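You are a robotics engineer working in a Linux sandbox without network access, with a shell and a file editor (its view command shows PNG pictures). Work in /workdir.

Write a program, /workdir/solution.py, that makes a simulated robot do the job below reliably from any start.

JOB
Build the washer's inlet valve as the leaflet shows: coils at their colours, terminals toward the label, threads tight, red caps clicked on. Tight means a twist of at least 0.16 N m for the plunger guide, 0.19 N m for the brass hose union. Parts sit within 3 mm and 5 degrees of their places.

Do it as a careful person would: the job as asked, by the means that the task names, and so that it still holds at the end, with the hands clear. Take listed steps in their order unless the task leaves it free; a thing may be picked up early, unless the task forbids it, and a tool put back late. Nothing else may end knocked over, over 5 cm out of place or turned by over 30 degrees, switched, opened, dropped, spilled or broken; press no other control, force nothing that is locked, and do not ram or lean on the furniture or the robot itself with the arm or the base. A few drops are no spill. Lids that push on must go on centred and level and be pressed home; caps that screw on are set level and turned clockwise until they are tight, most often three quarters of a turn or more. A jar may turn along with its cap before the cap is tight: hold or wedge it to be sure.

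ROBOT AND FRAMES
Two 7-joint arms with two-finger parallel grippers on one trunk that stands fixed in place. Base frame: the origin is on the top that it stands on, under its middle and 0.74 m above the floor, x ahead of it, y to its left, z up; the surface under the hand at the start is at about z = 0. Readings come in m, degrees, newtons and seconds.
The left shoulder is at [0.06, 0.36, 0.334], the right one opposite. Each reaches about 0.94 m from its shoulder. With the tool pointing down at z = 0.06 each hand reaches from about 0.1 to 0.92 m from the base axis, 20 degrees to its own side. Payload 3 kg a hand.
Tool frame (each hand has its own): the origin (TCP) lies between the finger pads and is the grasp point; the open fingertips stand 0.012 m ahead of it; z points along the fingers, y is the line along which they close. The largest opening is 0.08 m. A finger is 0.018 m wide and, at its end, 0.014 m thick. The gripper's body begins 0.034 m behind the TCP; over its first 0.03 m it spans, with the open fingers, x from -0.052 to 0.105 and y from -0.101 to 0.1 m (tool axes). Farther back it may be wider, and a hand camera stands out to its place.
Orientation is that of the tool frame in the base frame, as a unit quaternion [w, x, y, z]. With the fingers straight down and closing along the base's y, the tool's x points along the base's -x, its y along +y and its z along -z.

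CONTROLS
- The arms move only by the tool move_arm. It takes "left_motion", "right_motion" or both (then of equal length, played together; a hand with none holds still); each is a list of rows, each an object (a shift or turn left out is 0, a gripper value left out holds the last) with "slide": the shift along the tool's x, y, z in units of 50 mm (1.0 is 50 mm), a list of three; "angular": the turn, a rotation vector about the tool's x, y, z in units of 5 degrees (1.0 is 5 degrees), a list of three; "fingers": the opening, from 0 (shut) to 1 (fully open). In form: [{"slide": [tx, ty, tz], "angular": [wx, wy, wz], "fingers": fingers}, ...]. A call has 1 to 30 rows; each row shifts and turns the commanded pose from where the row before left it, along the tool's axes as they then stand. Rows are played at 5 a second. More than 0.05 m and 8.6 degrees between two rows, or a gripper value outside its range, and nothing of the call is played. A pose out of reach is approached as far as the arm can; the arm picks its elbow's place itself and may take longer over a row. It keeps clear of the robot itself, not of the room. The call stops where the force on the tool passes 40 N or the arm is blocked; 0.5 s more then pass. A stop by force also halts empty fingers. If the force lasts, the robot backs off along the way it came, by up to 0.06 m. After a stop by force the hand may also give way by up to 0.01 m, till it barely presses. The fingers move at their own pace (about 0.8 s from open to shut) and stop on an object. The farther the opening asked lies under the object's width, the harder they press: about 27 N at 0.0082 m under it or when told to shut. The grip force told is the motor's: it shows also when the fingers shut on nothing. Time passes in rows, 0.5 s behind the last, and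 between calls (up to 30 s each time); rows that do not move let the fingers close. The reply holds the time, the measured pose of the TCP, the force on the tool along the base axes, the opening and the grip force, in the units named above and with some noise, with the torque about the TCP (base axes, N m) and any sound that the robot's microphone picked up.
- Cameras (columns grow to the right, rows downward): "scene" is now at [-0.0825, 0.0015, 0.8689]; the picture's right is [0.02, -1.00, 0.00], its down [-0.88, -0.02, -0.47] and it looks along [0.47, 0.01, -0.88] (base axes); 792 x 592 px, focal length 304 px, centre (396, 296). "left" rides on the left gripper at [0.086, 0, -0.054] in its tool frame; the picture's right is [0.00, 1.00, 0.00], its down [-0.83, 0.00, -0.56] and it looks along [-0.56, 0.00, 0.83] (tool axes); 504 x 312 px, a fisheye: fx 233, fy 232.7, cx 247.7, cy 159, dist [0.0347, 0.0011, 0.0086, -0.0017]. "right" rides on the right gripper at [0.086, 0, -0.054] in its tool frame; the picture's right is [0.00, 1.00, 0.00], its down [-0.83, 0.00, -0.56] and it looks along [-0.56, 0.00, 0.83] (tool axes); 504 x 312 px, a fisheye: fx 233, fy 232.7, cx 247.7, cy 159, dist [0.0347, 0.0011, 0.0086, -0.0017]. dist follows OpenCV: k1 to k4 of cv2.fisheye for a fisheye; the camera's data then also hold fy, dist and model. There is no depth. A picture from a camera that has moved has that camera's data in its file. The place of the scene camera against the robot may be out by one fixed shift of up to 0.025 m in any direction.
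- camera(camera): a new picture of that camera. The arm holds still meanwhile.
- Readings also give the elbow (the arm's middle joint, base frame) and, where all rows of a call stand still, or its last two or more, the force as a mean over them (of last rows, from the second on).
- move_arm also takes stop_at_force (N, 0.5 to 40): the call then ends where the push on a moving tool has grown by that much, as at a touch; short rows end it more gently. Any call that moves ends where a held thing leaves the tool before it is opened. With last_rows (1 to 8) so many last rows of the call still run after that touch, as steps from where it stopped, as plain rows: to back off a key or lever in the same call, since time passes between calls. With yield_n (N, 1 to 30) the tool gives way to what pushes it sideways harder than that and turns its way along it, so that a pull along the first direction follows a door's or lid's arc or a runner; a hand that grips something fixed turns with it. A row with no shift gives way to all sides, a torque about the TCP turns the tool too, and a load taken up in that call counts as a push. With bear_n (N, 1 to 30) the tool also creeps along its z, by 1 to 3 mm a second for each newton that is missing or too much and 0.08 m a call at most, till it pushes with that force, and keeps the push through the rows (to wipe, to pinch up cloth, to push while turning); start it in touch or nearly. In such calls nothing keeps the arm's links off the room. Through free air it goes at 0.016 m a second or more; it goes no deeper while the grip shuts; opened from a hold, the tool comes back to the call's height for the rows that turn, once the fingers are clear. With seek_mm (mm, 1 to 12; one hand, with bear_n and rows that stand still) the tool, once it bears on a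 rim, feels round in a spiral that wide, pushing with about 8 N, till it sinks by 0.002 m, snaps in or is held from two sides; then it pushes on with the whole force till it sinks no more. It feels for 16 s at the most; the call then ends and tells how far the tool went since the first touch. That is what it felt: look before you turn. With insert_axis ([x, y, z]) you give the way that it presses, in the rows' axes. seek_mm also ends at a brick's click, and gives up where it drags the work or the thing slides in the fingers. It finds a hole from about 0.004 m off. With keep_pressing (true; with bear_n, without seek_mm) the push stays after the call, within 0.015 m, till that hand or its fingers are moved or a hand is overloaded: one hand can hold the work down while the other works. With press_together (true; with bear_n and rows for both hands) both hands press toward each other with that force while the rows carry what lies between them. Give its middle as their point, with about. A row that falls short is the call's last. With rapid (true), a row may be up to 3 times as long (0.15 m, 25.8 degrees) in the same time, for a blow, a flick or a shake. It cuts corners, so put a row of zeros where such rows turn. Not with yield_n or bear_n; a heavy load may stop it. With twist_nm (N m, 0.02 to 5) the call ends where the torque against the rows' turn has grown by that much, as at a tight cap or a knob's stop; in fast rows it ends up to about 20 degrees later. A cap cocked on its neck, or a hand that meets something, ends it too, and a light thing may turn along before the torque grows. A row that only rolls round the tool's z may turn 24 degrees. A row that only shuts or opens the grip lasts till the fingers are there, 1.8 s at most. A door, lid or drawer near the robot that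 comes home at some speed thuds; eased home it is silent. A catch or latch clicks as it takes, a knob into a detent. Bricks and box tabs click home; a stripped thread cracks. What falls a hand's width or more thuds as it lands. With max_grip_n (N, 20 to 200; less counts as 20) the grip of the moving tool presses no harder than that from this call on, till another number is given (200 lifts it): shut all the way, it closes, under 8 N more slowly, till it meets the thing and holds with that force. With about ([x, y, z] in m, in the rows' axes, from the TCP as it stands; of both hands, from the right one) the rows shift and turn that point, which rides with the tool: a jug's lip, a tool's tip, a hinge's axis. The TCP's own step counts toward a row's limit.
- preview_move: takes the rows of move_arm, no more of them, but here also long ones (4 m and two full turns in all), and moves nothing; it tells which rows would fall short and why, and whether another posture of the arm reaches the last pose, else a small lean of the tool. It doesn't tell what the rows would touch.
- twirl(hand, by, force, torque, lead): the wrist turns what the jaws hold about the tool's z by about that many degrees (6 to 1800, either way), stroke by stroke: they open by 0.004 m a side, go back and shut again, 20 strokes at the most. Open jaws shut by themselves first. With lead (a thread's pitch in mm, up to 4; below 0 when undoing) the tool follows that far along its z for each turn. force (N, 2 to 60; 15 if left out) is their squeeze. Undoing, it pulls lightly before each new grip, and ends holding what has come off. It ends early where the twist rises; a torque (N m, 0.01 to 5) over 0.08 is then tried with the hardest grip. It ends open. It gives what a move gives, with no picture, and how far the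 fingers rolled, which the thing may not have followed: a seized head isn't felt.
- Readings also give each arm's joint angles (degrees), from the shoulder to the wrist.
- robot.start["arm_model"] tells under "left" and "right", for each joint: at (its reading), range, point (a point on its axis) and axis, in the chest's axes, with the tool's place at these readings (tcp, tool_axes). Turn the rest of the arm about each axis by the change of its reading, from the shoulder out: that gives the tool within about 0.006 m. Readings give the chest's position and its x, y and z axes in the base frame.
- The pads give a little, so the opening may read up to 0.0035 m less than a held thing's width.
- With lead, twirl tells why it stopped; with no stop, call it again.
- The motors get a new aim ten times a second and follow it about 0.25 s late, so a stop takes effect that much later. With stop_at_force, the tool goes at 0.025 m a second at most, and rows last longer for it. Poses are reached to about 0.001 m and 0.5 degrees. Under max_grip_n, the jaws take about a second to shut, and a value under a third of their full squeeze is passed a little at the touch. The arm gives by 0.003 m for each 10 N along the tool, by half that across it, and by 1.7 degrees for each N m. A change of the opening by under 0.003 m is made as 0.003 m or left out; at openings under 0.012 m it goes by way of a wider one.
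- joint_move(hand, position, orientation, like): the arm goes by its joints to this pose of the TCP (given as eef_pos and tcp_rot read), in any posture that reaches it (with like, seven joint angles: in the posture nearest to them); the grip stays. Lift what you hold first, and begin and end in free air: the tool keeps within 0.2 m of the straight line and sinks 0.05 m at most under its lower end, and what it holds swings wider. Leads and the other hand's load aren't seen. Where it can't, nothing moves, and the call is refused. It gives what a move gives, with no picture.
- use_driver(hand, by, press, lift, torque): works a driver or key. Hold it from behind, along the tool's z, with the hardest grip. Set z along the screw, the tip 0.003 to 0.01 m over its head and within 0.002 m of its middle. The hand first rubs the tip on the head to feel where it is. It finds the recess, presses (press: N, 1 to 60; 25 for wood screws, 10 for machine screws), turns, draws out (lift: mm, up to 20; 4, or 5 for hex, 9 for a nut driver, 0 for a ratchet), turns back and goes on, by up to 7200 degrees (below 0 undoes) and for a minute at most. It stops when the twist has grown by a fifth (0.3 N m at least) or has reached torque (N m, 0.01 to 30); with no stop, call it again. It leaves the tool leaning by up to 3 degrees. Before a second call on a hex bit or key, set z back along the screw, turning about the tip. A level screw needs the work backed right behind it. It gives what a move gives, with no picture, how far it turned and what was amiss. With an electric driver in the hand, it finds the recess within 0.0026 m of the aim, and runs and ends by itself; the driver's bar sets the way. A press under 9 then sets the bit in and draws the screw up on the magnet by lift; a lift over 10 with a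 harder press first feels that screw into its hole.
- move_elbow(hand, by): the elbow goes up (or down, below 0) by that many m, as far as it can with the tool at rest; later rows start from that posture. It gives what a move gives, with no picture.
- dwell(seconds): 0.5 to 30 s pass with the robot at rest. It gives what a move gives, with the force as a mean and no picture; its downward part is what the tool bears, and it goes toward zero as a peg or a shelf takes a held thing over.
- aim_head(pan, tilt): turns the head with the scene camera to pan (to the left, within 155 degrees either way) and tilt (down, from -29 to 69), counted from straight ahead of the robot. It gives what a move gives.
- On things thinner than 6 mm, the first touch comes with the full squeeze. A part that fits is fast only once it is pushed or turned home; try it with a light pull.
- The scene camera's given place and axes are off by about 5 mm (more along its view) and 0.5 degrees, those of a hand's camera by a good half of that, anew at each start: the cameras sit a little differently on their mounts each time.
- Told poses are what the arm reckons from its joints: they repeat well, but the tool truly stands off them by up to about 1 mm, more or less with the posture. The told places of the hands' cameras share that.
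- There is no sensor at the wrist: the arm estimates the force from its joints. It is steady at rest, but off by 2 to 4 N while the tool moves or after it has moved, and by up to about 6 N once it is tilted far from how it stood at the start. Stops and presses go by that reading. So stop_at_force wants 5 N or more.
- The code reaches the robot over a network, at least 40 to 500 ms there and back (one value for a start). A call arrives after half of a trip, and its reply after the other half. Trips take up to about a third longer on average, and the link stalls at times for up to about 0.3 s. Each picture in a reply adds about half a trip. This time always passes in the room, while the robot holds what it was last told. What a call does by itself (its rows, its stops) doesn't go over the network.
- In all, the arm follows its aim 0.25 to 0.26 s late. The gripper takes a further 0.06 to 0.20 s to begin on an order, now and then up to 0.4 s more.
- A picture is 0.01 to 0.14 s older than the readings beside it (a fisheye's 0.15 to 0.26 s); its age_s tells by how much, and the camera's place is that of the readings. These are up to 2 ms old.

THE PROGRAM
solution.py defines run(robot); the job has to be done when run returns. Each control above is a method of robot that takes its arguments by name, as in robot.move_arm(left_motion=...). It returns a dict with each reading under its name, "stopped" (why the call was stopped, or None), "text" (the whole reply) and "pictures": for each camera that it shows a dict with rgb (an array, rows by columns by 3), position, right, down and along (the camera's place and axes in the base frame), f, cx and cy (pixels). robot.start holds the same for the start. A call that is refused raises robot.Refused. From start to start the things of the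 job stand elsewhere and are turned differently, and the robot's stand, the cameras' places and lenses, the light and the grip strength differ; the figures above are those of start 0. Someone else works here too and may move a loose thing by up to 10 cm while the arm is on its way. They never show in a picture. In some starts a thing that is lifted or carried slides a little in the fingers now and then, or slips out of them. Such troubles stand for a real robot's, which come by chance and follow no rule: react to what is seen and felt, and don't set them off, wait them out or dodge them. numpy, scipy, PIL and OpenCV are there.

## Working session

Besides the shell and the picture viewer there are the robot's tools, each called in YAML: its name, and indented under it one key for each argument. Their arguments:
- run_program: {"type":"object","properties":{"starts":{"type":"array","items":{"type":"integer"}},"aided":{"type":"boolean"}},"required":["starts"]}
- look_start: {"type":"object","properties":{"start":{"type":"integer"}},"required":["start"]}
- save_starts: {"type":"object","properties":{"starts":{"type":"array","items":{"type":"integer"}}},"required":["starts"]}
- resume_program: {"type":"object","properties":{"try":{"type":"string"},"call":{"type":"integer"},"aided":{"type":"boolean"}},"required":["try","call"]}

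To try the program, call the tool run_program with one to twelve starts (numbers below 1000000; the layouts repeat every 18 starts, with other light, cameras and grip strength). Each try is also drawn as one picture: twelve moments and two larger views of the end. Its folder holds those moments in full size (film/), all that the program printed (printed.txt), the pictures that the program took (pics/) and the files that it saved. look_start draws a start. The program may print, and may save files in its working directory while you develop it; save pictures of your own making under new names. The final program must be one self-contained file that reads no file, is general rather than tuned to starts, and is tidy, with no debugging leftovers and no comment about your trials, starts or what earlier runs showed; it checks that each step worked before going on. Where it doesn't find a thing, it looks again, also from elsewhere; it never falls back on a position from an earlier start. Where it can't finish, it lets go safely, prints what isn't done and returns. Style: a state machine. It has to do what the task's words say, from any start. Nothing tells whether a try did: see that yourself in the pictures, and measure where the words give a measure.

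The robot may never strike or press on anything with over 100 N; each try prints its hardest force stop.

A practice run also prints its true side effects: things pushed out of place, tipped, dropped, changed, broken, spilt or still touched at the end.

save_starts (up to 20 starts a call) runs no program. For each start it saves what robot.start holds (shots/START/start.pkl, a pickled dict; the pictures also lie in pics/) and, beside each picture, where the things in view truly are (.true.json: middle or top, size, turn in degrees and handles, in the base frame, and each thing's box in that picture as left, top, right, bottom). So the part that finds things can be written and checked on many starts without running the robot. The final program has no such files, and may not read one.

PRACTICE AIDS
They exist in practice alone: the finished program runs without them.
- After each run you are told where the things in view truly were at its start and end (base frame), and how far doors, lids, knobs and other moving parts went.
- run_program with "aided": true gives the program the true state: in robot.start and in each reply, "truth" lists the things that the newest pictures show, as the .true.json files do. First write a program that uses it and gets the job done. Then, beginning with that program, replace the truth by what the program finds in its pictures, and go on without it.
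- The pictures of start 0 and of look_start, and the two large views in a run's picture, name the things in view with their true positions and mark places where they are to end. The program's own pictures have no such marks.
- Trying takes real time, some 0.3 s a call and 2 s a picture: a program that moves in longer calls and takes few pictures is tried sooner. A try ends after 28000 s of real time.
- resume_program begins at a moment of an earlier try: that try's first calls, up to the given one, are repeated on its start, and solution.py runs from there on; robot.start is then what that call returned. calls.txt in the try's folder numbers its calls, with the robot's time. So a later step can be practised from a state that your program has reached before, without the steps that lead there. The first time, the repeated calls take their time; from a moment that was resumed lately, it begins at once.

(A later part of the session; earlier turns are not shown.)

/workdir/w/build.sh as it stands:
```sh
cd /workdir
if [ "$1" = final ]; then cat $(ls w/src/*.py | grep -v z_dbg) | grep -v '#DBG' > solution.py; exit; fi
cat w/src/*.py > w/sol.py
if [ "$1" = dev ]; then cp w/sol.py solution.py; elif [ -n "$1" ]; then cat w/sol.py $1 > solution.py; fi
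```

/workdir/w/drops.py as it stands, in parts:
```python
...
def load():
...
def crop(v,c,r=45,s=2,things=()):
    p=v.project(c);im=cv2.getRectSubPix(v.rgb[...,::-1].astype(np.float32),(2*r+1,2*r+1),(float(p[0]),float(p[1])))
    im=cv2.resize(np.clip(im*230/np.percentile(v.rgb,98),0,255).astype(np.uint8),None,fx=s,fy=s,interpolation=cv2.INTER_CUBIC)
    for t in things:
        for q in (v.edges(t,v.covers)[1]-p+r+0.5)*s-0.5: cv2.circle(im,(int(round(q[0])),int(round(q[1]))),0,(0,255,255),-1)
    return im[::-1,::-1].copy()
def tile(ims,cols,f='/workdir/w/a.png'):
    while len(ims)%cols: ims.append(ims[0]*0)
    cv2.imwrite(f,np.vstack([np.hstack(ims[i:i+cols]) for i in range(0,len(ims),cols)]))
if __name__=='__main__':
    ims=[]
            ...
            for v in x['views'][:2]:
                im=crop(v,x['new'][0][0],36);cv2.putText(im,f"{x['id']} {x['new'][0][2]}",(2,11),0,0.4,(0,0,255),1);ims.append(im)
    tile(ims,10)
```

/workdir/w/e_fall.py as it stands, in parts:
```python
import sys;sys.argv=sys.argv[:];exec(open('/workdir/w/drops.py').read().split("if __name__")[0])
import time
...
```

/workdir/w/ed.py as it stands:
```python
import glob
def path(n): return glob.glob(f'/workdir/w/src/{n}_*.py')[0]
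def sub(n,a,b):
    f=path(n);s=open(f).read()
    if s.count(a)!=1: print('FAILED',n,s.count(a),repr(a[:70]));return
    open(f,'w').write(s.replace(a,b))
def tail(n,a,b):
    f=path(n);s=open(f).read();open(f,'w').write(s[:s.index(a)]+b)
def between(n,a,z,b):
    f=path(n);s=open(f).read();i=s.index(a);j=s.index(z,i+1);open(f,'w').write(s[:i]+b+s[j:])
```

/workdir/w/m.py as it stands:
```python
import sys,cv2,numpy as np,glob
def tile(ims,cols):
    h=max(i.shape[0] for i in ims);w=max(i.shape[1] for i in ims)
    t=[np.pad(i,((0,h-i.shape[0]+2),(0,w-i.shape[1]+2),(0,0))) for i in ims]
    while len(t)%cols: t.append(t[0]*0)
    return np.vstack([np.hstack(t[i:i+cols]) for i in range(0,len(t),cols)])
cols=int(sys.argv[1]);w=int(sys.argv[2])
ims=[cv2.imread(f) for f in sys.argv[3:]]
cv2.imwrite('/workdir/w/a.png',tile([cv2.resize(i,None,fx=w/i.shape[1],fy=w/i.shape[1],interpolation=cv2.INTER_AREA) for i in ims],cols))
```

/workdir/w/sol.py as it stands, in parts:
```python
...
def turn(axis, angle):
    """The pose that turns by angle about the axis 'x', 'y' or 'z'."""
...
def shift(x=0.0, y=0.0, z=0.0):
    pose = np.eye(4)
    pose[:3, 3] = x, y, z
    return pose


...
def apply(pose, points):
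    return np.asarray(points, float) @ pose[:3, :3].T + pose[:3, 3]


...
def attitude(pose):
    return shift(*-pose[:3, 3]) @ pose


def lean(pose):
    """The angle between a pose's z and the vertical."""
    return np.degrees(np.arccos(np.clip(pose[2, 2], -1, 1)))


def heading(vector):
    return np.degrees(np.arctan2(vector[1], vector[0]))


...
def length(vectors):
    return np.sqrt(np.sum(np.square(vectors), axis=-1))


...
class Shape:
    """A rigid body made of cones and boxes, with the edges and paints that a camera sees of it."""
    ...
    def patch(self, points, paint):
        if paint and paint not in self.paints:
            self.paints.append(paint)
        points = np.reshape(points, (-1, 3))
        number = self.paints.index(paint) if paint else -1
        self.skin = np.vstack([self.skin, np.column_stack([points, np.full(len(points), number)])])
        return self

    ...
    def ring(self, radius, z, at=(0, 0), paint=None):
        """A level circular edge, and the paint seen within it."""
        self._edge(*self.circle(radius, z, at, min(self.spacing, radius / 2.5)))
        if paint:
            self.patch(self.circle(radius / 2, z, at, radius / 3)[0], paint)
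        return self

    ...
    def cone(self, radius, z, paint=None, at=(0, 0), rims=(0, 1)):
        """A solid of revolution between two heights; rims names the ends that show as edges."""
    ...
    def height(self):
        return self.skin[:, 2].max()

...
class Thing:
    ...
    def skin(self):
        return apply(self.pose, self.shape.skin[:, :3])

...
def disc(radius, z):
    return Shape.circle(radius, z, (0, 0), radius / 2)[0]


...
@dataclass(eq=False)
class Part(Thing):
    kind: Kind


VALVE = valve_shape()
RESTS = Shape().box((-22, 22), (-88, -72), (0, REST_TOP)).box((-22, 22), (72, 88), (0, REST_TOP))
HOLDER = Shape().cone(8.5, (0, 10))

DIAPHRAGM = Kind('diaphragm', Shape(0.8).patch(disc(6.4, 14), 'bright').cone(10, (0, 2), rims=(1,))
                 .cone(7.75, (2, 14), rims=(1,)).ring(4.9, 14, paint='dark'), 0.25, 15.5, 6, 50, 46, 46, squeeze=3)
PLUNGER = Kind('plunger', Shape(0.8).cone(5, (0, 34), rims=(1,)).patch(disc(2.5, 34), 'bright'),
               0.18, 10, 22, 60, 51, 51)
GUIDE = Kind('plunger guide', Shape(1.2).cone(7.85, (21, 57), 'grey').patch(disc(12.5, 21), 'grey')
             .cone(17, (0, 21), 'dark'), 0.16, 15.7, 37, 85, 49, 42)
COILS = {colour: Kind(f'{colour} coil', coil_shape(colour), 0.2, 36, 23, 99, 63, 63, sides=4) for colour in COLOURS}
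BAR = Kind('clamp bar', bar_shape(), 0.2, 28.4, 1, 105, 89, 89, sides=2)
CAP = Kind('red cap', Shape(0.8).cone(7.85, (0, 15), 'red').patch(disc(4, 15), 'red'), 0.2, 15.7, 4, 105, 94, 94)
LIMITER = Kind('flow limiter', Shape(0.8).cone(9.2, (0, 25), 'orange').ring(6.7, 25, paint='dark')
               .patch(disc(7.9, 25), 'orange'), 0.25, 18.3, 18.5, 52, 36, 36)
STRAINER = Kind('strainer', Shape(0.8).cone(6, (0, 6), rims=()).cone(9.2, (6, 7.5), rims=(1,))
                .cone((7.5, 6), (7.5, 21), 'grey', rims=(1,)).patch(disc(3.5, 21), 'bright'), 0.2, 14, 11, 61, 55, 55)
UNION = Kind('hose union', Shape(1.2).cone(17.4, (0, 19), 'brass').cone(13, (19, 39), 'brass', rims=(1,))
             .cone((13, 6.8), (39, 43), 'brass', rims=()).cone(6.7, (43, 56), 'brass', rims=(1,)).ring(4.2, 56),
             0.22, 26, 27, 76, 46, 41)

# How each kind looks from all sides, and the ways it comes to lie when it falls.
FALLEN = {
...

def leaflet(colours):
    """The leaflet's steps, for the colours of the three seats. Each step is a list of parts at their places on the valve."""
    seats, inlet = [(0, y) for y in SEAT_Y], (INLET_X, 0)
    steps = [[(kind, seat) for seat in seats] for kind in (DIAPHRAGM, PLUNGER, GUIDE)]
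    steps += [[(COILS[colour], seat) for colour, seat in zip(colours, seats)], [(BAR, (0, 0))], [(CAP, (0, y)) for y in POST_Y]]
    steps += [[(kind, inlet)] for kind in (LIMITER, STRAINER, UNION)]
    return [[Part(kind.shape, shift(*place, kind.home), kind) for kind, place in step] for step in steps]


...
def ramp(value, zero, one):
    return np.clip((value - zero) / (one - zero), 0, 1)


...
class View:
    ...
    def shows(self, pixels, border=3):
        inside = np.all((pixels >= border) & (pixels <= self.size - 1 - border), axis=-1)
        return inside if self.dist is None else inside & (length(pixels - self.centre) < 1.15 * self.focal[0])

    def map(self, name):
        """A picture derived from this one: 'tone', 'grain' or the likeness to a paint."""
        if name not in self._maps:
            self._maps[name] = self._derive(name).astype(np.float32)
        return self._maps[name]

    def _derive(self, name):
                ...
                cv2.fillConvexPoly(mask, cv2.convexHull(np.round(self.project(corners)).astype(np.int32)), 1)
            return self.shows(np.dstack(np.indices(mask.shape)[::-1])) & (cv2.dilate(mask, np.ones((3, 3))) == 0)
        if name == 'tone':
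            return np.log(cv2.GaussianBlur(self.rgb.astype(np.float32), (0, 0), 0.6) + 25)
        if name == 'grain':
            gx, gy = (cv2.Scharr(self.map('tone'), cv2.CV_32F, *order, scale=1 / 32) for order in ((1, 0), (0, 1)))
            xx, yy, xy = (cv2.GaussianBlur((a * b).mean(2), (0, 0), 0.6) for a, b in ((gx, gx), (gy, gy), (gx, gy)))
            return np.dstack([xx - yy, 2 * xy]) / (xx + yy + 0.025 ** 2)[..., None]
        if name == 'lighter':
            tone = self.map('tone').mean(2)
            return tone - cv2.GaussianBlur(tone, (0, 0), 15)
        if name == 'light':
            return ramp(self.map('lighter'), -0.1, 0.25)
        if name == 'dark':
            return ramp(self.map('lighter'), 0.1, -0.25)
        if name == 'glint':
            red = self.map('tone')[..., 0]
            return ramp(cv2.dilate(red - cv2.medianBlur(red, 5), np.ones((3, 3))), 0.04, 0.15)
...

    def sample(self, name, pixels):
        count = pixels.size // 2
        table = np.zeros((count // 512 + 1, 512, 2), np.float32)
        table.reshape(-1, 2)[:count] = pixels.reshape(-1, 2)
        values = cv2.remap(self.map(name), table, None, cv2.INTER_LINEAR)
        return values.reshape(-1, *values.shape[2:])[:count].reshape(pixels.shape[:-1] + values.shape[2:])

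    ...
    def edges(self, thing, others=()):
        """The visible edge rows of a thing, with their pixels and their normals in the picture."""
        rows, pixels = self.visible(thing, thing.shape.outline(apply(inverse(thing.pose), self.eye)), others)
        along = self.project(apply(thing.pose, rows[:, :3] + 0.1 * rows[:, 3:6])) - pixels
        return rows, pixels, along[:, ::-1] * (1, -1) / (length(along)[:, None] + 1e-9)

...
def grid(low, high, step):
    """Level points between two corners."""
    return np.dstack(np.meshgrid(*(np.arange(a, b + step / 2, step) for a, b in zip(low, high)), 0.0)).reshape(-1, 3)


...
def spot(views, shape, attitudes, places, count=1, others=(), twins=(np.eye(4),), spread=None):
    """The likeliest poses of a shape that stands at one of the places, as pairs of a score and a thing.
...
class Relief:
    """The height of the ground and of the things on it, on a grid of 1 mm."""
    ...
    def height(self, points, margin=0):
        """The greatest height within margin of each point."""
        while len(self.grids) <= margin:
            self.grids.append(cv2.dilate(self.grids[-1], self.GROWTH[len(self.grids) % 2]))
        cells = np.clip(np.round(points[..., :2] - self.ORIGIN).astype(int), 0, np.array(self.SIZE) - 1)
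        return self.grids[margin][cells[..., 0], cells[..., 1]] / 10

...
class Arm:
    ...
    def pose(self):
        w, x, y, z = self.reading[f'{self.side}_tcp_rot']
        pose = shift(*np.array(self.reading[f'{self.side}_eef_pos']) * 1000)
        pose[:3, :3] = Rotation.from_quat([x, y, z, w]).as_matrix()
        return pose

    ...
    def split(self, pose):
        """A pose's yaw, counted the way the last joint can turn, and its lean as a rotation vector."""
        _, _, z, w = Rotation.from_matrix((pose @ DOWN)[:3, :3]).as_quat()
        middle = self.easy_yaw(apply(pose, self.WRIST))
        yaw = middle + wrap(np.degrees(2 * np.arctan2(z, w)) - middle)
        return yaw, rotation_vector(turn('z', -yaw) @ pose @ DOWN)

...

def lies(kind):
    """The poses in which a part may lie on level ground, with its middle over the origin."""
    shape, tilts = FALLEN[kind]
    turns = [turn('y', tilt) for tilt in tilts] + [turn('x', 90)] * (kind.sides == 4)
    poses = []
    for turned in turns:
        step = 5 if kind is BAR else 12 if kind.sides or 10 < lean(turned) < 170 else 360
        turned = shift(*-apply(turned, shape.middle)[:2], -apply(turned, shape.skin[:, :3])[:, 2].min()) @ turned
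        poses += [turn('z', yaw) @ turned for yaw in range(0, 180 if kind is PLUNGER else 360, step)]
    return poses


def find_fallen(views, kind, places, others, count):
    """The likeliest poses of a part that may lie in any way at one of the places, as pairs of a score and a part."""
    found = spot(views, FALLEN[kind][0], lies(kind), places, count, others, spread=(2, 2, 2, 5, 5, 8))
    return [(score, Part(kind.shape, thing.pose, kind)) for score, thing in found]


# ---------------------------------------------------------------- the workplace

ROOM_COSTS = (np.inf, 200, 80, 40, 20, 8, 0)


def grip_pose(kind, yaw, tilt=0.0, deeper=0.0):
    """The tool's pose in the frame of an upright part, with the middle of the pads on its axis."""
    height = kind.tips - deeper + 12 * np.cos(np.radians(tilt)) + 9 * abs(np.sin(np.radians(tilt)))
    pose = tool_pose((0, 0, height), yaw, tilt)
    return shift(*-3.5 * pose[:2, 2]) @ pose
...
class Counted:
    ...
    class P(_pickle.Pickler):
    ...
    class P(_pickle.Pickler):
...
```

View /workdir/w/a.png

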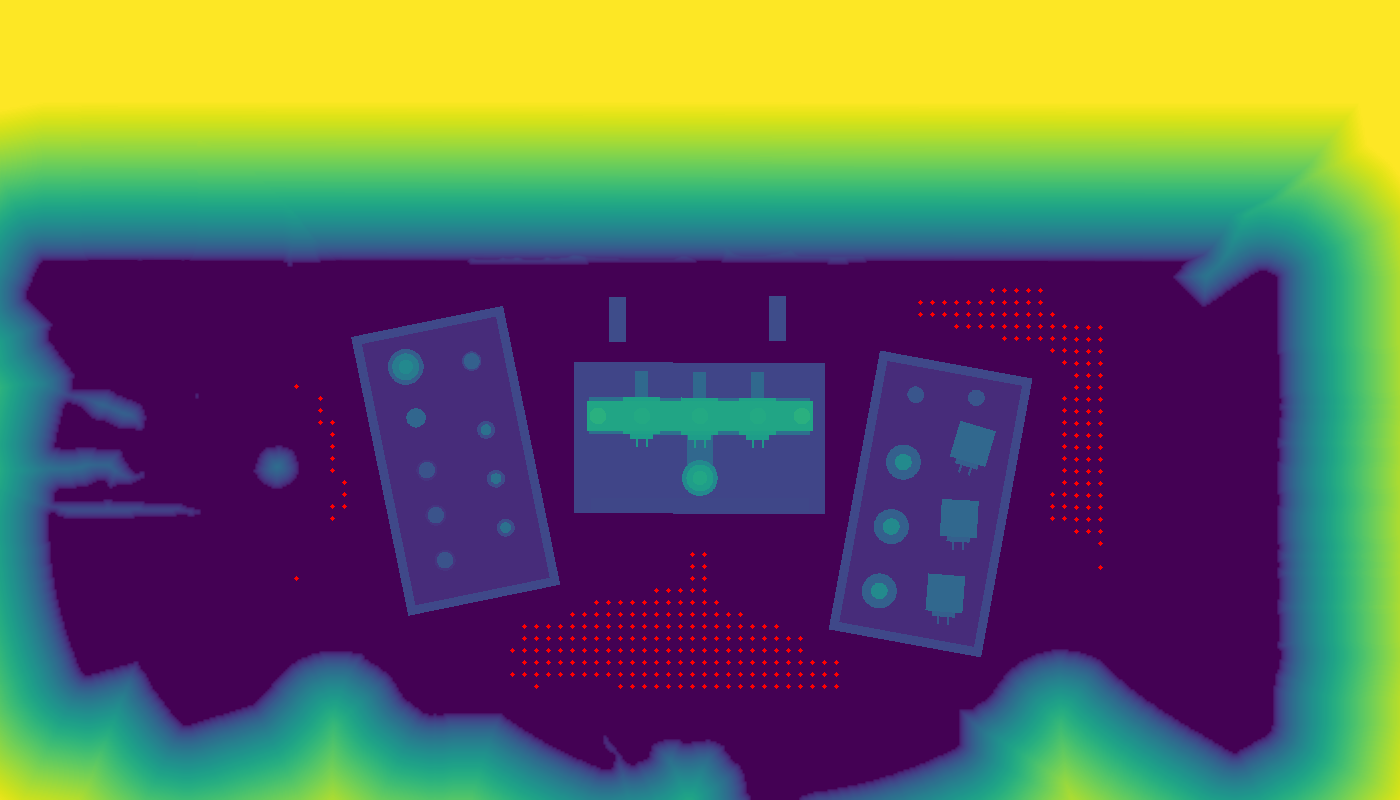

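```bash
cd /workdir; ls shots shots/0; cat > w/t21.py <<'E'
import json,glob,numpy as np
for s in range(18):
    d={}
    for f in glob.glob(f'shots/{s}/**/*.true.json',recursive=True)+glob.glob(f'pics/*{s}*.true.json')[:0]:
        j=json.load(open(f));j=j if isinstance(j,list) else j.get('things',j)
        for o in j:
            if any(k in o['name'] for k in ('valve leaflet','clamp bar','valve body','inlet valve','tray')): d[o['name']]=o
    print(s,[(k[-12:],np.round(np.array(o.get('centre',o.get('middle')))*1000).astype(int).tolist(),o.get('yaw'))+((np.round(np.array(o['size'])*1000).tolist(),) if 'leaf' in k and s<2 else ()) for k,o in sorted(d.items())])
E
python3 w/t21.py; python3 - <<'E'
import glob,numpy as np
for f in sorted(glob.glob('/workdir/runs/0[34]*/ground.npz')):
    g=np.load(f)['g'].astype(float);ys=550 if 'start15' in f or 'start16' in f else 1050
    col=g[ys];print(f[14:26],(np.flatnonzero(col[400:]>0)[0]+380),end='; ')
E
ls runs/041_start22/pics | head -50 | tr '\n' ' '
```

```text
shots:
0
1
10
11
12
13
14
15
16
17
2
3
4
5
6
7
8
9

shots/0:
pics
start.pkl
0 [('clamp bar', [482, -1, 17], -87.0)]
1 [('clamp bar', [461, 12, 17], -90.0)]
2 [('clamp bar', [462, 4, 17], -92.0)]
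3 [('clamp bar', [481, -59, 17], -101.0)]
4 [('clamp bar', [462, 3, 17], -90.0)]
5 [('clamp bar', [471, 2, 17], -98.0)]
6 [('clamp bar', [465, 13, 17], -93.0)]
7 [('clamp bar', [471, 53, 17], -82.0)]
8 [('clamp bar', [466, 15, 17], -96.0)]
9 [('clamp bar', [461, 37, 17], -87.0), ('alve leaflet', [619, 85, 133], -88.0)]
10 [('clamp bar', [471, 73, 17], -99.0)]
11 [('clamp bar', [474, -2, 17], -86.0)]
12 [('clamp bar', [475, -19, 17], -90.0)]
13 [('clamp bar', [468, 38, 17], -82.0)]
14 [('clamp bar', [461, 6, 17], -92.0)]
15 [('clamp bar', [471, -526, 17], -92.0)]
16 [('clamp bar', [477, -506, 17], -102.0)]
17 [('clamp bar', [460, 17, 17], -92.0)]
000_left.json 000_left.png 000_right.json 000_right.png 000_scene.json 000_scene.png 001_scene.json 001_scene.png 010_left.json 010_left.png 014_left.json 014_left.png 018_left.json 018_left.png 021_left.json 021_left.png 025_left.json 025_left.png 031_left.json 031_left.png 036_left.json 036_left.png 040_left.json 040_left.png 045_left.json 045_left.png 048_left.json 048_left.png 052_left.json 052_left.png 057_left.json 057_left.png 061_left.json 061_left.png 064_left.json 064_left.png Traceback (most recent call last):
  File "<stdin>", line 4, in <module>
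IndexError: index 1050 is out of bounds for axis 0 with size 800
```

```bash
cd /workdir; python3 - <<'E'
import glob,numpy as np
for f in sorted(glob.glob('/workdir/runs/0[34]*/ground.npz')):
    g=np.load(f)['g'].astype(float);ys=550 if 'start15' in f or 'start16' in f else 1050
    col=g[:,ys];print(f[14:26],(np.flatnonzero(col[400:]>0)[0]+380),end='; ')
E
python3 w/m.py 2 700 runs/041_start22/pics/001_scene.png runs/041_start22/pics/0{10,25,36}_left.png; grep -l "valve leaflet" -r shots/*/pics/*.true.json | head; grep -h -o '"name": "inlet valve leaflet"[^}]*' -r shots pics runs/04*/ --include=*.json | head -5; python3 -c "
import json;j=json.load(open('shots/9/pics/000_scene.true.json'));print([o for o in (j if isinstance(j,list) else j['things']) if 'leaf' in o['name']])"
```

```text
030_start1/g 525; 030_start10/ 539; 030_start15/ 527; 030_start8/g 527; 034_start1/g 525; 034_start10/ 541; 034_start15/ 529; 034_start8/g 529; 040_start12/ 543; 040_start16/ 537; 040_start2/g 551; 040_start5/g 537; 041_start20/ 547; 041_start21/ 547; 041_start22/ 519; 041_start23/ 539; shots/9/pics/000_left.true.json
shots/9/pics/000_right.true.json
shots/9/pics/000_scene.true.json
"name": "inlet valve leaflet", "centre": [0.619, 0.085, 0.133], "size": [0.42, 0.193, 0.265], "yaw": -88.0, "tilt": 0, "foot_top_z": [0.0, 0.265], "box": [233, 147, 403, 272]
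"name": "inlet valve leaflet", "centre": [0.619, 0.085, 0.133], "size": [0.42, 0.193, 0.265], "yaw": -88.0, "tilt": 0, "foot_top_z": [0.0, 0.265], "box": [343, 99, 526, 312]
"name": "inlet valve leaflet", "centre": [0.619, 0.085, 0.133], "size": [0.42, 0.193, 0.265], "yaw": -88.0, "tilt": 0, "foot_top_z": [0.0, 0.265], "box": [-7, 26, 487, 221]
[{'name': 'inlet valve leaflet', 'centre': [0.619, 0.085, 0.133], 'size': [0.42, 0.193, 0.265], 'yaw': -88.0, 'tilt': 0, 'foot_top_z': [0.0, 0.265], 'box': [233, 147, 403, 272]}]
```

View /workdir/w/a.png

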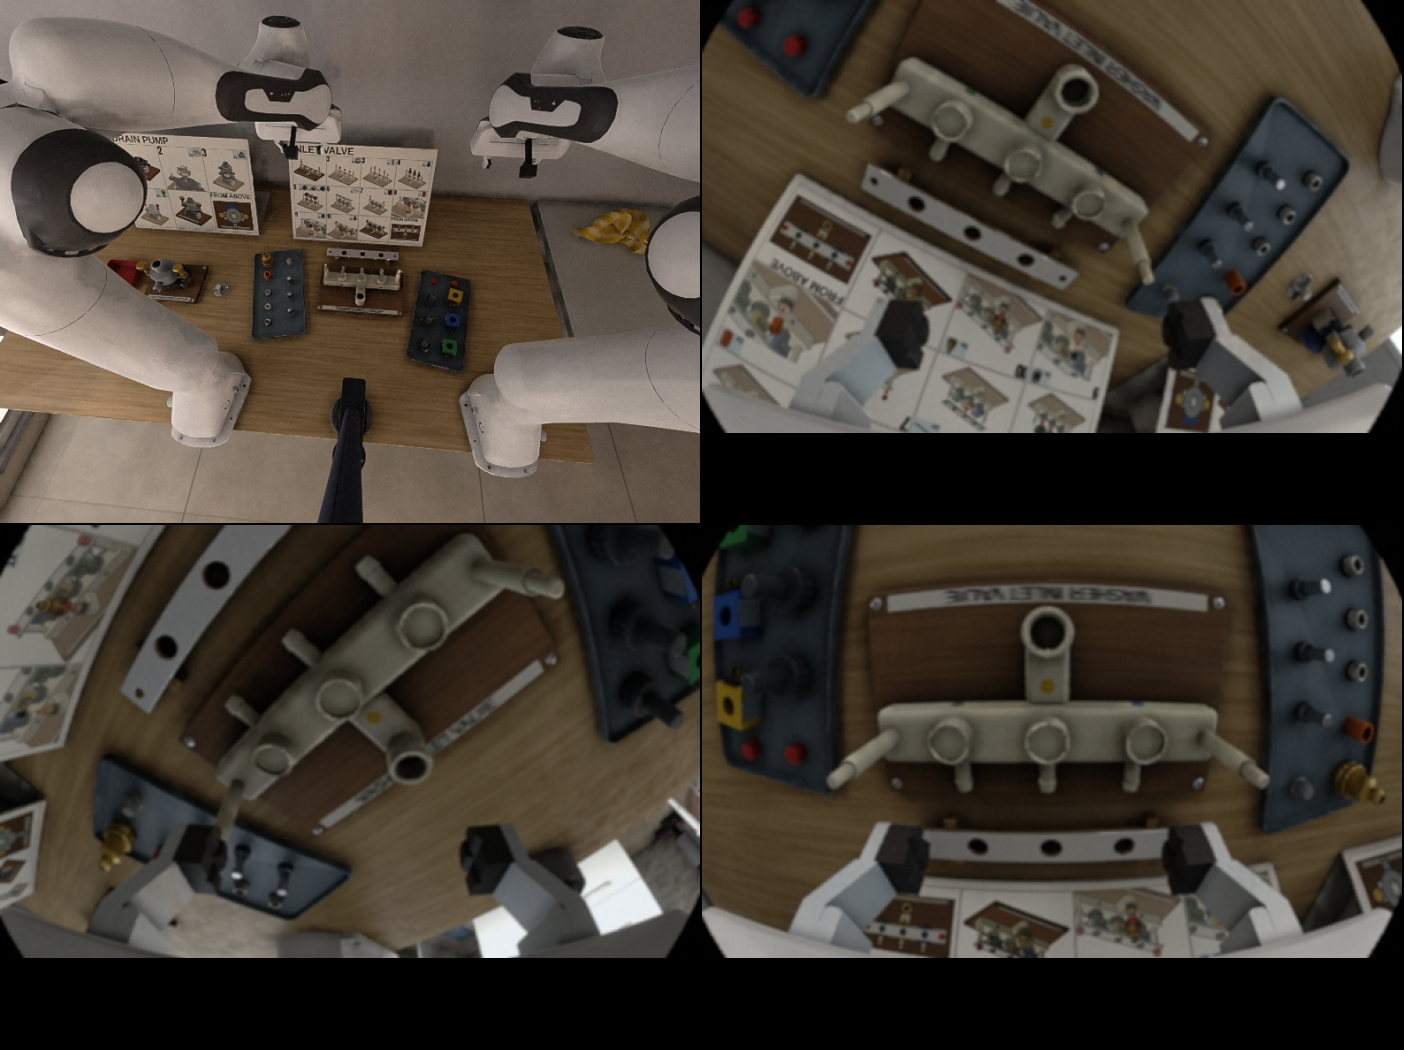

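```bash
cd /workdir; cat > w/t22.py <<'E'
exec(open('/workdir/w/drops.py').read().split("if __name__")[0])
ims=[]
for x in sorted(load(),key=lambda x:x['kind'].name):
    if x['kind'] in (CAP,LIMITER,PLUNGER,STRAINER) and x['new']:
        print(x['id'],x['kind'].name,x['new'][0][0].round(),x['new'][0][1:],end=' | ')
        if x['new'][0][2]>30 or x['kind'] in (LIMITER,CAP):
          for v in x['views'][:3]:
            im=crop(v,x['new'][0][0],22,4);cv2.putText(im,f"{x['id']} {x['new'][0][2]}",(2,11),0,0.4,(0,0,255),1);ims.append(im)
tile(ims,9)
E
python3 w/t22.py
```

```text
12.7 flow limiter [329. 161.   9.] (-161.0, 90) | 16.2 flow limiter [ 345. -333.   13.] (-87.0, 90) | 2.9 flow limiter [301. -54.  59.] (23.0, 59) | 5.6 flow limiter [343. 254.  17.] (95.0, 0) | 12.9 plunger [317.  56.  17.] (49.0, 90) | 12.11 plunger [290.  27.  17.] (47.0, 90) | 12.13 plunger [227. 198.  21.] (103.0, 0) | 16.7 plunger [ 217. -460.    5.] (-151.0, 90) | 16.10 plunger [ 324. -455.   17.] (17.0, 90) | 2.11 plunger [ 293. -123.   17.] (87.0, 90) | 2.13 plunger [231. 172.  21.] (89.0, 0) | 2.15 plunger [203. 155.  21.] (86.0, 0) | 5.7 plunger [291. -28.  17.] (90.0, 90) | 5.12 plunger [292. 108.  17.] (43.0, 90) | 5.14 plunger [308. -39.  17.] (86.0, 90) | 16.3 red cap [ 349. -598.   44.] (73.0, 0) | 16.4 red cap [ 172. -517.    8.] (166.0, 88) | 2.2 red cap [ 460. -225.   12.] (103.0, 0) | 5.1 red cap [ 421. -220.   12.] (95.0, 0) | 5.2 red cap [ 366. -217.   12.] (103.0, 0) | 12.4 strainer [303.   0.  47.] (-157.0, 180) | 2.7 strainer [251. -15.   9.] (104.0, 100) | 5.4 strainer [390. 186.  15.] (96.0, 0) | 
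```

View /workdir/w/a.png

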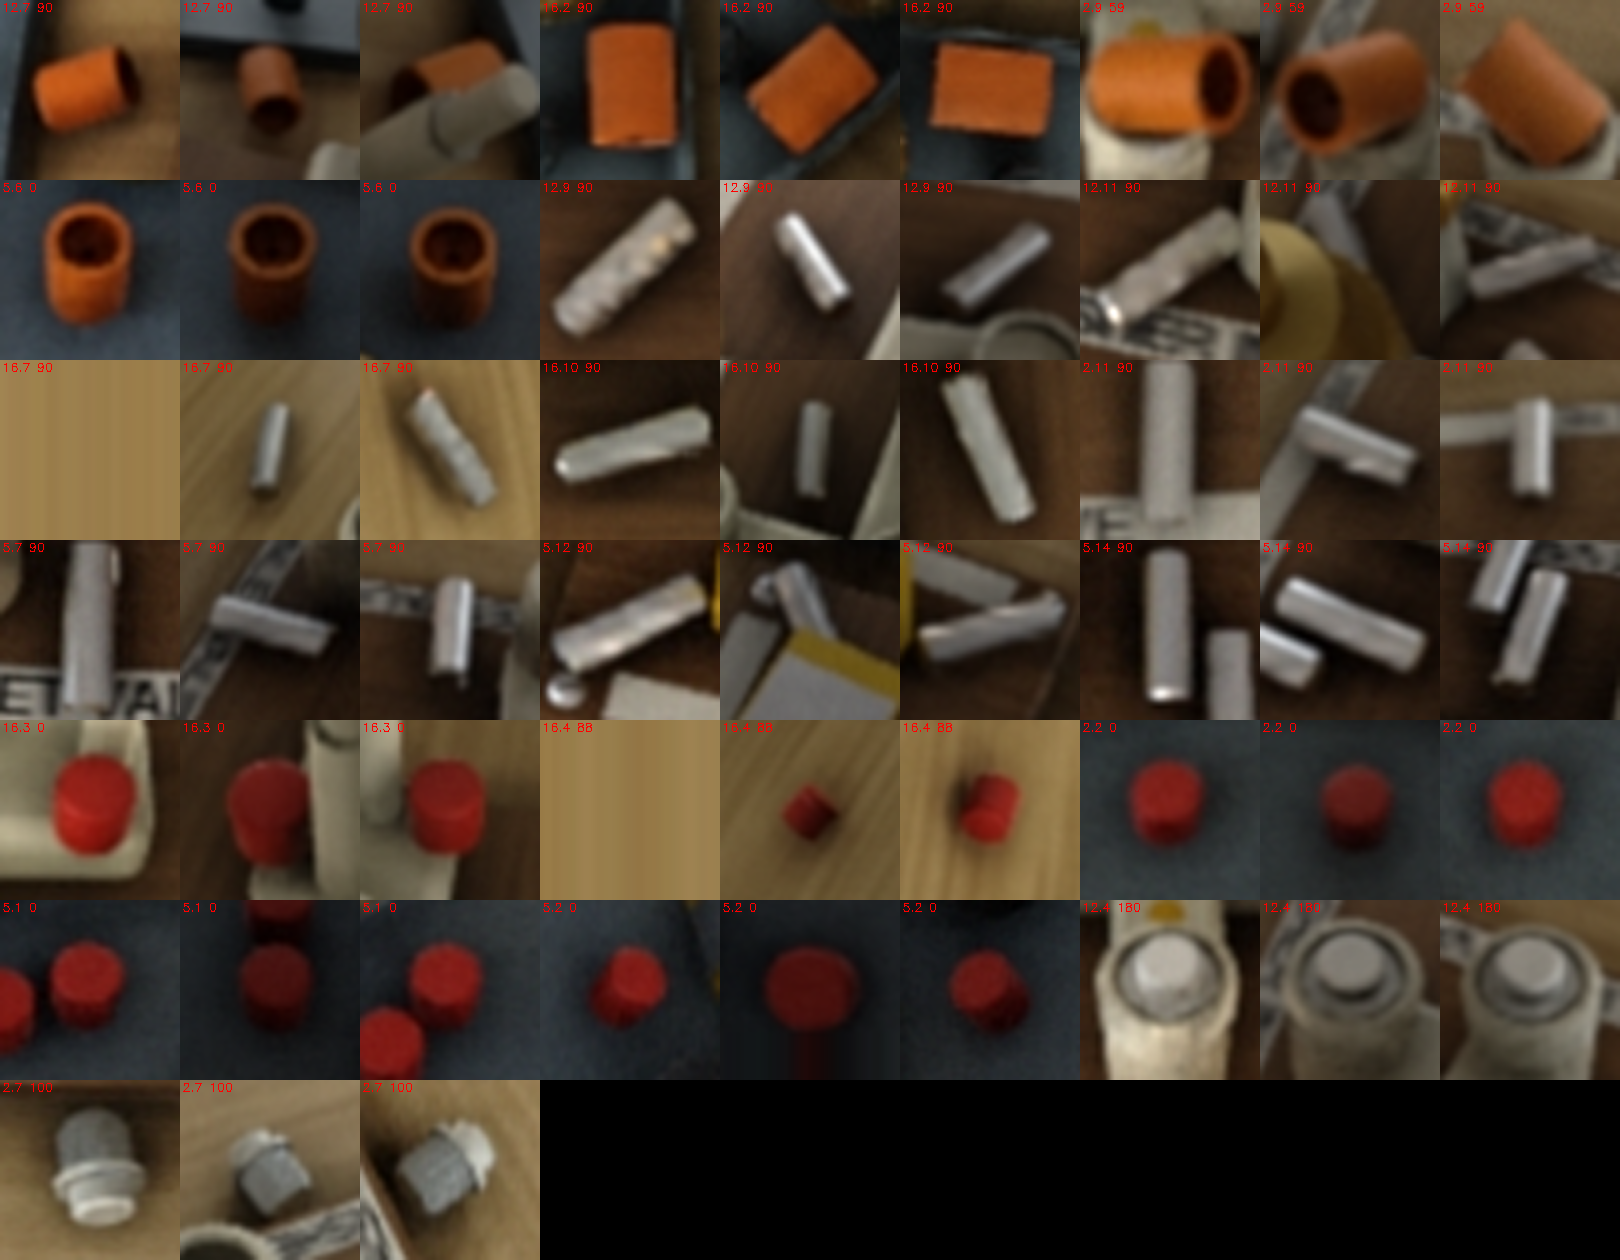

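```bash
cd /workdir; cp -r w/src w/src_041; grep -A12 '^== .*red cap' runs/041_start23/log.txt | grep -v 'grasp\|locate\|width\|valve' | cut -c1-170 | head -16; grep -h 'check' runs/041_start2[13]/log.txt | awk '{printf "%s/%s %s%s%s%s%s; ", $2,$3,$4,$5,$6,$7,$8}'; echo; grep -h 'in hand' runs/041_start23/log.txt | awk '{printf "%s/%s ", $3,$4}'
cd w; python3 - <<'E'
from ed import *
between('c','# How each kind looks from all sides','def leaflet','''# How each kind looks from all sides, and the tilts at which it comes to rest when it falls.
FALLEN = {
    DIAPHRAGM: (Shape(1.2).cone(7.75, (2, 14), 'grey').cone(10, (0, 2)).ring(4.9, 14).patch(disc(6.4, 14), 'bright')
                .patch(disc(7, 0), 'dark'), (0, 102, 180)),
    PLUNGER: (Shape(1.2).cone(5, (0, 34), 'grey'), (0, 90)),
    GUIDE: (Shape(1.8).cone(7.85, (21, 57), 'grey').cone(17, (0, 21), 'grey'), (0, 90, 105, 180)),
    CAP: (Shape(1.2).cone(7.85, (0, 15), 'red').ring(3.8, 0).patch(disc(3.8, 15), 'plain'), (0, 90, 180)),
    LIMITER: (Shape(1.2).cone(9.2, (0, 25), 'orange').ring(6.7, 25).patch(disc(6.7, 0), 'plain'), (0, 60, 90, 180)),
    STRAINER: (Shape(1.2).cone((7.5, 6), (7.5, 21), 'grey').cone(9.2, (6, 7.5)).cone(6, (0, 6)), (0, 101, 180)),
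    UNION: (UNION.shape, (0, 90, 103)),
    BAR: (BAR.shape, (0, 25)),
    **{coil: (coil.shape, (0, 90)) for coil in COILS.values()}}


''')
sub('c','''class Part(Thing):
    kind: Kind
''','''class Part(Thing):
    kind: Kind

    @property
    def upright(self):
        return lean(self.pose) < 1
''')
sub('d','''        if name == 'lighter':
''','''        if name == 'plain':
            return ramp(length(self.map('grain')), 0.75, 0.35)
        if name == 'lighter':
''')
sub('d','''    def sample(self, name, pixels):''','''    def discount(self, things):
        """Wipes out the edges of things that are known, so that they are not taken for those of another."""
        known = np.zeros(self.rgb.shape[:2], np.uint8)
        for thing in things:
            rows, pixels, normals = self.edges(thing, [other for other in things if other is not thing])
            reach = 0.6 * thing.shape.spacing * self.focal[0] / length(apply(thing.pose, rows[:, :3]) - self.eye)
            along = normals[:, ::-1] * (1, -1) * reach[:, None]
            strokes = np.stack([pixels - along, pixels + along], axis=1)[self.shows(pixels)]
            cv2.polylines(known, np.round(strokes).astype(np.int32), False, 1, 2)
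        self.map('grain')[known > 0] = 0
        return self

    def sample(self, name, pixels):''')
tail('g','def lies(kind)','''def lies(kind):
    """The poses in which a part may rest on level ground, with its middle over the origin."""
    shape, tilts = FALLEN[kind]
    poses = []
    for turned in [turn('y', tilt) for tilt in tilts] + [turn('x', 90)] * (kind.sides == 4):
        step = 6 if kind is BAR else 12 if kind.sides or 10 < lean(turned) < 170 else 360
        alike = kind is PLUNGER or (kind is BAR and lean(turned) < 1)
        turned = shift(*-apply(turned, shape.middle)[:2], -apply(turned, shape.skin[:, :3])[:, 2].min()) @ turned
        poses += [turn('z', yaw) @ turned for yaw in range(0, 180 if alike else 360, step)]
    return poses


def find_stray(views, kind, attitudes, places, others, count=1):
    """The likeliest poses of a part that may rest in any way at one of the places, as pairs of a score and a thing."""
    return spot(views, FALLEN[kind][0], attitudes, places, count, others, spread=(2, 2, 2, 5, 5, 8))


def settle(thing, kind):
    """The part that a thing is: upright if it nearly is, and if round, with its y axis level."""
    axis = thing.pose[:3, 2] * (-1 if kind is PLUNGER and thing.pose[2, 2] < 0 else 1)
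    tilt = np.degrees(np.arccos(np.clip(axis[2], -1, 1)))
    if tilt < 8:
        turned = turn('z', heading(thing.pose[:, 0]) * bool(kind.sides))
    else:
        turned = attitude(thing.pose) if kind.sides else turn('z', heading(axis)) @ turn('y', tilt)
    return Part(kind.shape if tilt < 8 else thing.shape, shift(*thing.middle - apply(turned, thing.shape.middle)) @ turned, kind)
''')
E
cat > e_fall.py <<'E'
import sys;exec(open('/workdir/w/drops.py').read().split("if __name__")[0])
import time
from multiprocessing import Pool
D=[x for x in sorted(load(),key=lambda x:x['kind'].name) if x['new'] and (len(sys.argv)<2 or any(a in x['kind'].name for a in sys.argv[1:]))]
def one(i):
    x=D[i];kind=x['kind'];t=time.time();c,yaw,tilt=x['new'][0]
    junk=[s for s in x['stands'] if s.shape is not HOLDER and s.shape is not RESTS and length(s.pose[:2,3]-c[:2])>12]
    stands=[s for s in x['stands'] if s.shape in (HOLDER,RESTS)]
    others=[x['valve'],*x['loose'],*stands]
    at=x['at'] if length(c[:2]-x['at'][:2])<110 else c
    places=at*(1,1,0)+grid((-120,-120),(120,120),2);places=places[length(places[:,:2]-at[:2])<120]
    places[:,2]=Relief(0,[x['valve'],*x['trays'],*[s for s in x['stands'] if s.shape is RESTS]]).height(places)
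    places=places[(Relief(0,x['loose']+junk).height(places,3)==0)&(places[:,2]<60)]
    for v in x['views']: v._maps={};v.map('plain');v.discount(others)
    f=find_stray(x['views'],kind,lies(kind),places,others,6)
    d=[length(p.middle-c) for s,p in f];ok=[k for k,e in enumerate(d) if e<7]
    k=ok[0] if ok else None
    txt=f"{x['id']:6}{kind.name:14} tilt {tilt:3} dist {length(c[:2]-x['at'][:2]):3.0f} "+(f"rank {k} score {f[k][0]:.2f} err {d[k]:.1f} lean {lean(f[k][1].pose):.0f}" if ok else f'MISSED {c}')+' | false '+' '.join(f'{s:.2f}{(p.middle-x["valve"].pose[:3,3]).round().astype(int).tolist()}' for (s,p),e in list(zip(f,d))[:3] if e>20 and s>0.25)+f' | {time.time()-t:.0f}s'
    return txt
with Pool(2) as P:
    for t in P.imap(one,range(len(D))): print(t,flush=True)
E
cd ..; bash w/build.sh; OMP_NUM_THREADS=1 nohup python3 w/e_fall.py diaphragm plunger cap limiter strainer union > w/e_fall.txt 2>&1 &
```

```text
== [624] red cap t1256 right cost 3 at [ 414.4 -199.1    4. ] yaw 150>150 tilt 0 aside 0 to [364.3 102.1  94. ] q3 -8.10
   in hand 0.58 0.45 [ 0.7  0.7 -0.1  0.  -1.1  0. ] 15.50 20.10
   in hand 0.49 0.43 [ 0.3  0.2  0.1 -0.  -0.4  0. ] 15.50 20.90
   aim [0.6 0. ] [ 0.1  0.1 -0.1]
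   touch 1.61 [-0.9  0.6] [-0.7, 0.2, 0.9] True 
   seek -4.39 [-0.6  0.1] None snap {}
   check 0.64 0.50 [-0.1 -0.2 -0.5]
== [648] red cap t1292 right cost 7 at [ 426.7 -258.5    4. ] yaw 15>15 tilt 0 aside 0 to [ 363.4 -101.9   94. ] q3 -3.20
   in hand 0.67 0.66 [ 0.8 -0.1  0.2 -0.   0.5  0. ] 15.10 20.60
   in hand 0.64 0.58 [ 0.4 -0.2 -0.4  0.   0.6 -0. ] 15.10 20.60
   aim [ 0.5 -0.2] [ 0.2 -0.1  0.1]
   touch 1.39 [0.6 0.8] [0.4, -0.1, 1.3] True 
   check 0.78 0.76 [0.7 0.1 0.8]
== [670] flow limiter t1323 right cost 1 at [343.4 253.5   4. ] yaw 15>-0 tilt 0 aside 0 to [301.8   0.4  36. ] q3 -20.50
0.74/0.73 [-0.-0.3-0.4]; 0.78/0.78 [-0.40.50.7]; 0.86/0.86 [-0.5-0.43.2]; 0.70/0.68 [0.-0.2-0.5]; 0.58/0.56 [-0.1-0.2-0.6]; 0.54/0.40 [-0.-0.40.]; 0.52/0.30 [0.2-0.0.6]; 0.46/0.27 [-0.3-0.2-0.8]; 0.54/0.32 [0.50.-0.5]; 0.54/0.36 [0.4-0.2-0.9]; 0.48/0.25 [0.3-0.7-0.3]; 0.49/0.30 [0.50.2-0.6]; 0.67/0.41 [-0.0.30.8]; 0.71/0.44 [-0.2-0.40.7]; 0.85/0.75 [0.10.-0.5]; 0.78/0.78 [0.4-0.3-0.2]; 0.90/0.90 [0.4-0.1-0.3]; 0.74/0.74 [0.10.2-0.4]; 0.64/0.64 [-0.20.3-0.7]; 0.76/0.76 [-0.2-0.4-1.5]; 0.55/0.35 [0.40.1-0.9]; 0.53/0.31 [0.10.3-0.7]; 0.53/0.33 [-0.10.10.1]; 0.58/0.38 [0.1-0.3-0.7]; 0.55/0.32 [0.40.10.1]; 0.60/0.37 [0.3-0.1-0.7]; 0.75/0.42 [-0.4-0.10.8]; 0.71/0.52 [-0.60.0.4]; 0.55/0.52 [0.50.3-0.1]; 0.90/0.90 [0.1-0.1-0.2]; 0.64/0.50 [-0.1-0.2-0.5]; 0.78/0.76 [0.70.10.8]; 0.71/0.61 [-0.60.10.5]; 0.54/0.30 [-0.10.6-0.5]; 0.49/0.39 [-0.10.11.]; 0.46/0.39 [-0.4-0.0.2]; 
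0.88/0.83 0.84/0.77 0.40/0.32 0.44/0.35 0.66/0.49 0.42/0.27 0.60/0.40 0.70/0.52 0.70/0.70 0.50/0.49 0.64/0.64 0.47/0.47 0.51/0.51 0.58/0.58 0.51/0.31 0.59/0.40 0.41/0.23 0.65/0.34 0.48/0.28 0.72/0.41 0.84/0.47 0.82/0.47 0.84/0.58 0.77/0.43 0.62/0.49 0.63/0.41 0.74/0.37 0.72/0.38 0.89/0.81 0.84/0.76 0.58/0.45 0.49/0.43 0.67/0.66 0.64/0.58 0.68/0.54 0.74/0.52 0.75/0.66 0.71/0.42 0.63/0.46 0.55/0.48 
```

```bash
cd /workdir; cat w/e_fall.txt
```

```text
12.10 diaphragm      tilt   0 dist  23 rank 0 score 0.79 err 1.2 lean 1 | false 0.28[-39, 218, 10] 0.28[-84, 204, 12] | 27s
16.5  diaphragm      tilt   0 dist  14 rank 0 score 0.90 err 2.6 lean 3 | false 0.45[65, 213, 11] 0.27[-77, 186, 12] | 47s
16.9  diaphragm      tilt   0 dist   8 rank 0 score 0.91 err 2.2 lean 2 | false 0.32[-80, 188, 11] 0.28[-97, 98, 20] | 39s
16.13 diaphragm      tilt   0 dist   2 rank 0 score 0.91 err 3.0 lean 4 | false 0.27[-133, 184, 10] | 26s
2.12  diaphragm      tilt  18 dist   4 rank 0 score 0.31 err 0.7 lean 10 | false  | 25s
2.14  diaphragm      tilt   0 dist  15 rank 0 score 0.83 err 1.6 lean 2 | false 0.28[-82, 214, 8] 0.26[-179, 217, 8] | 25s
```

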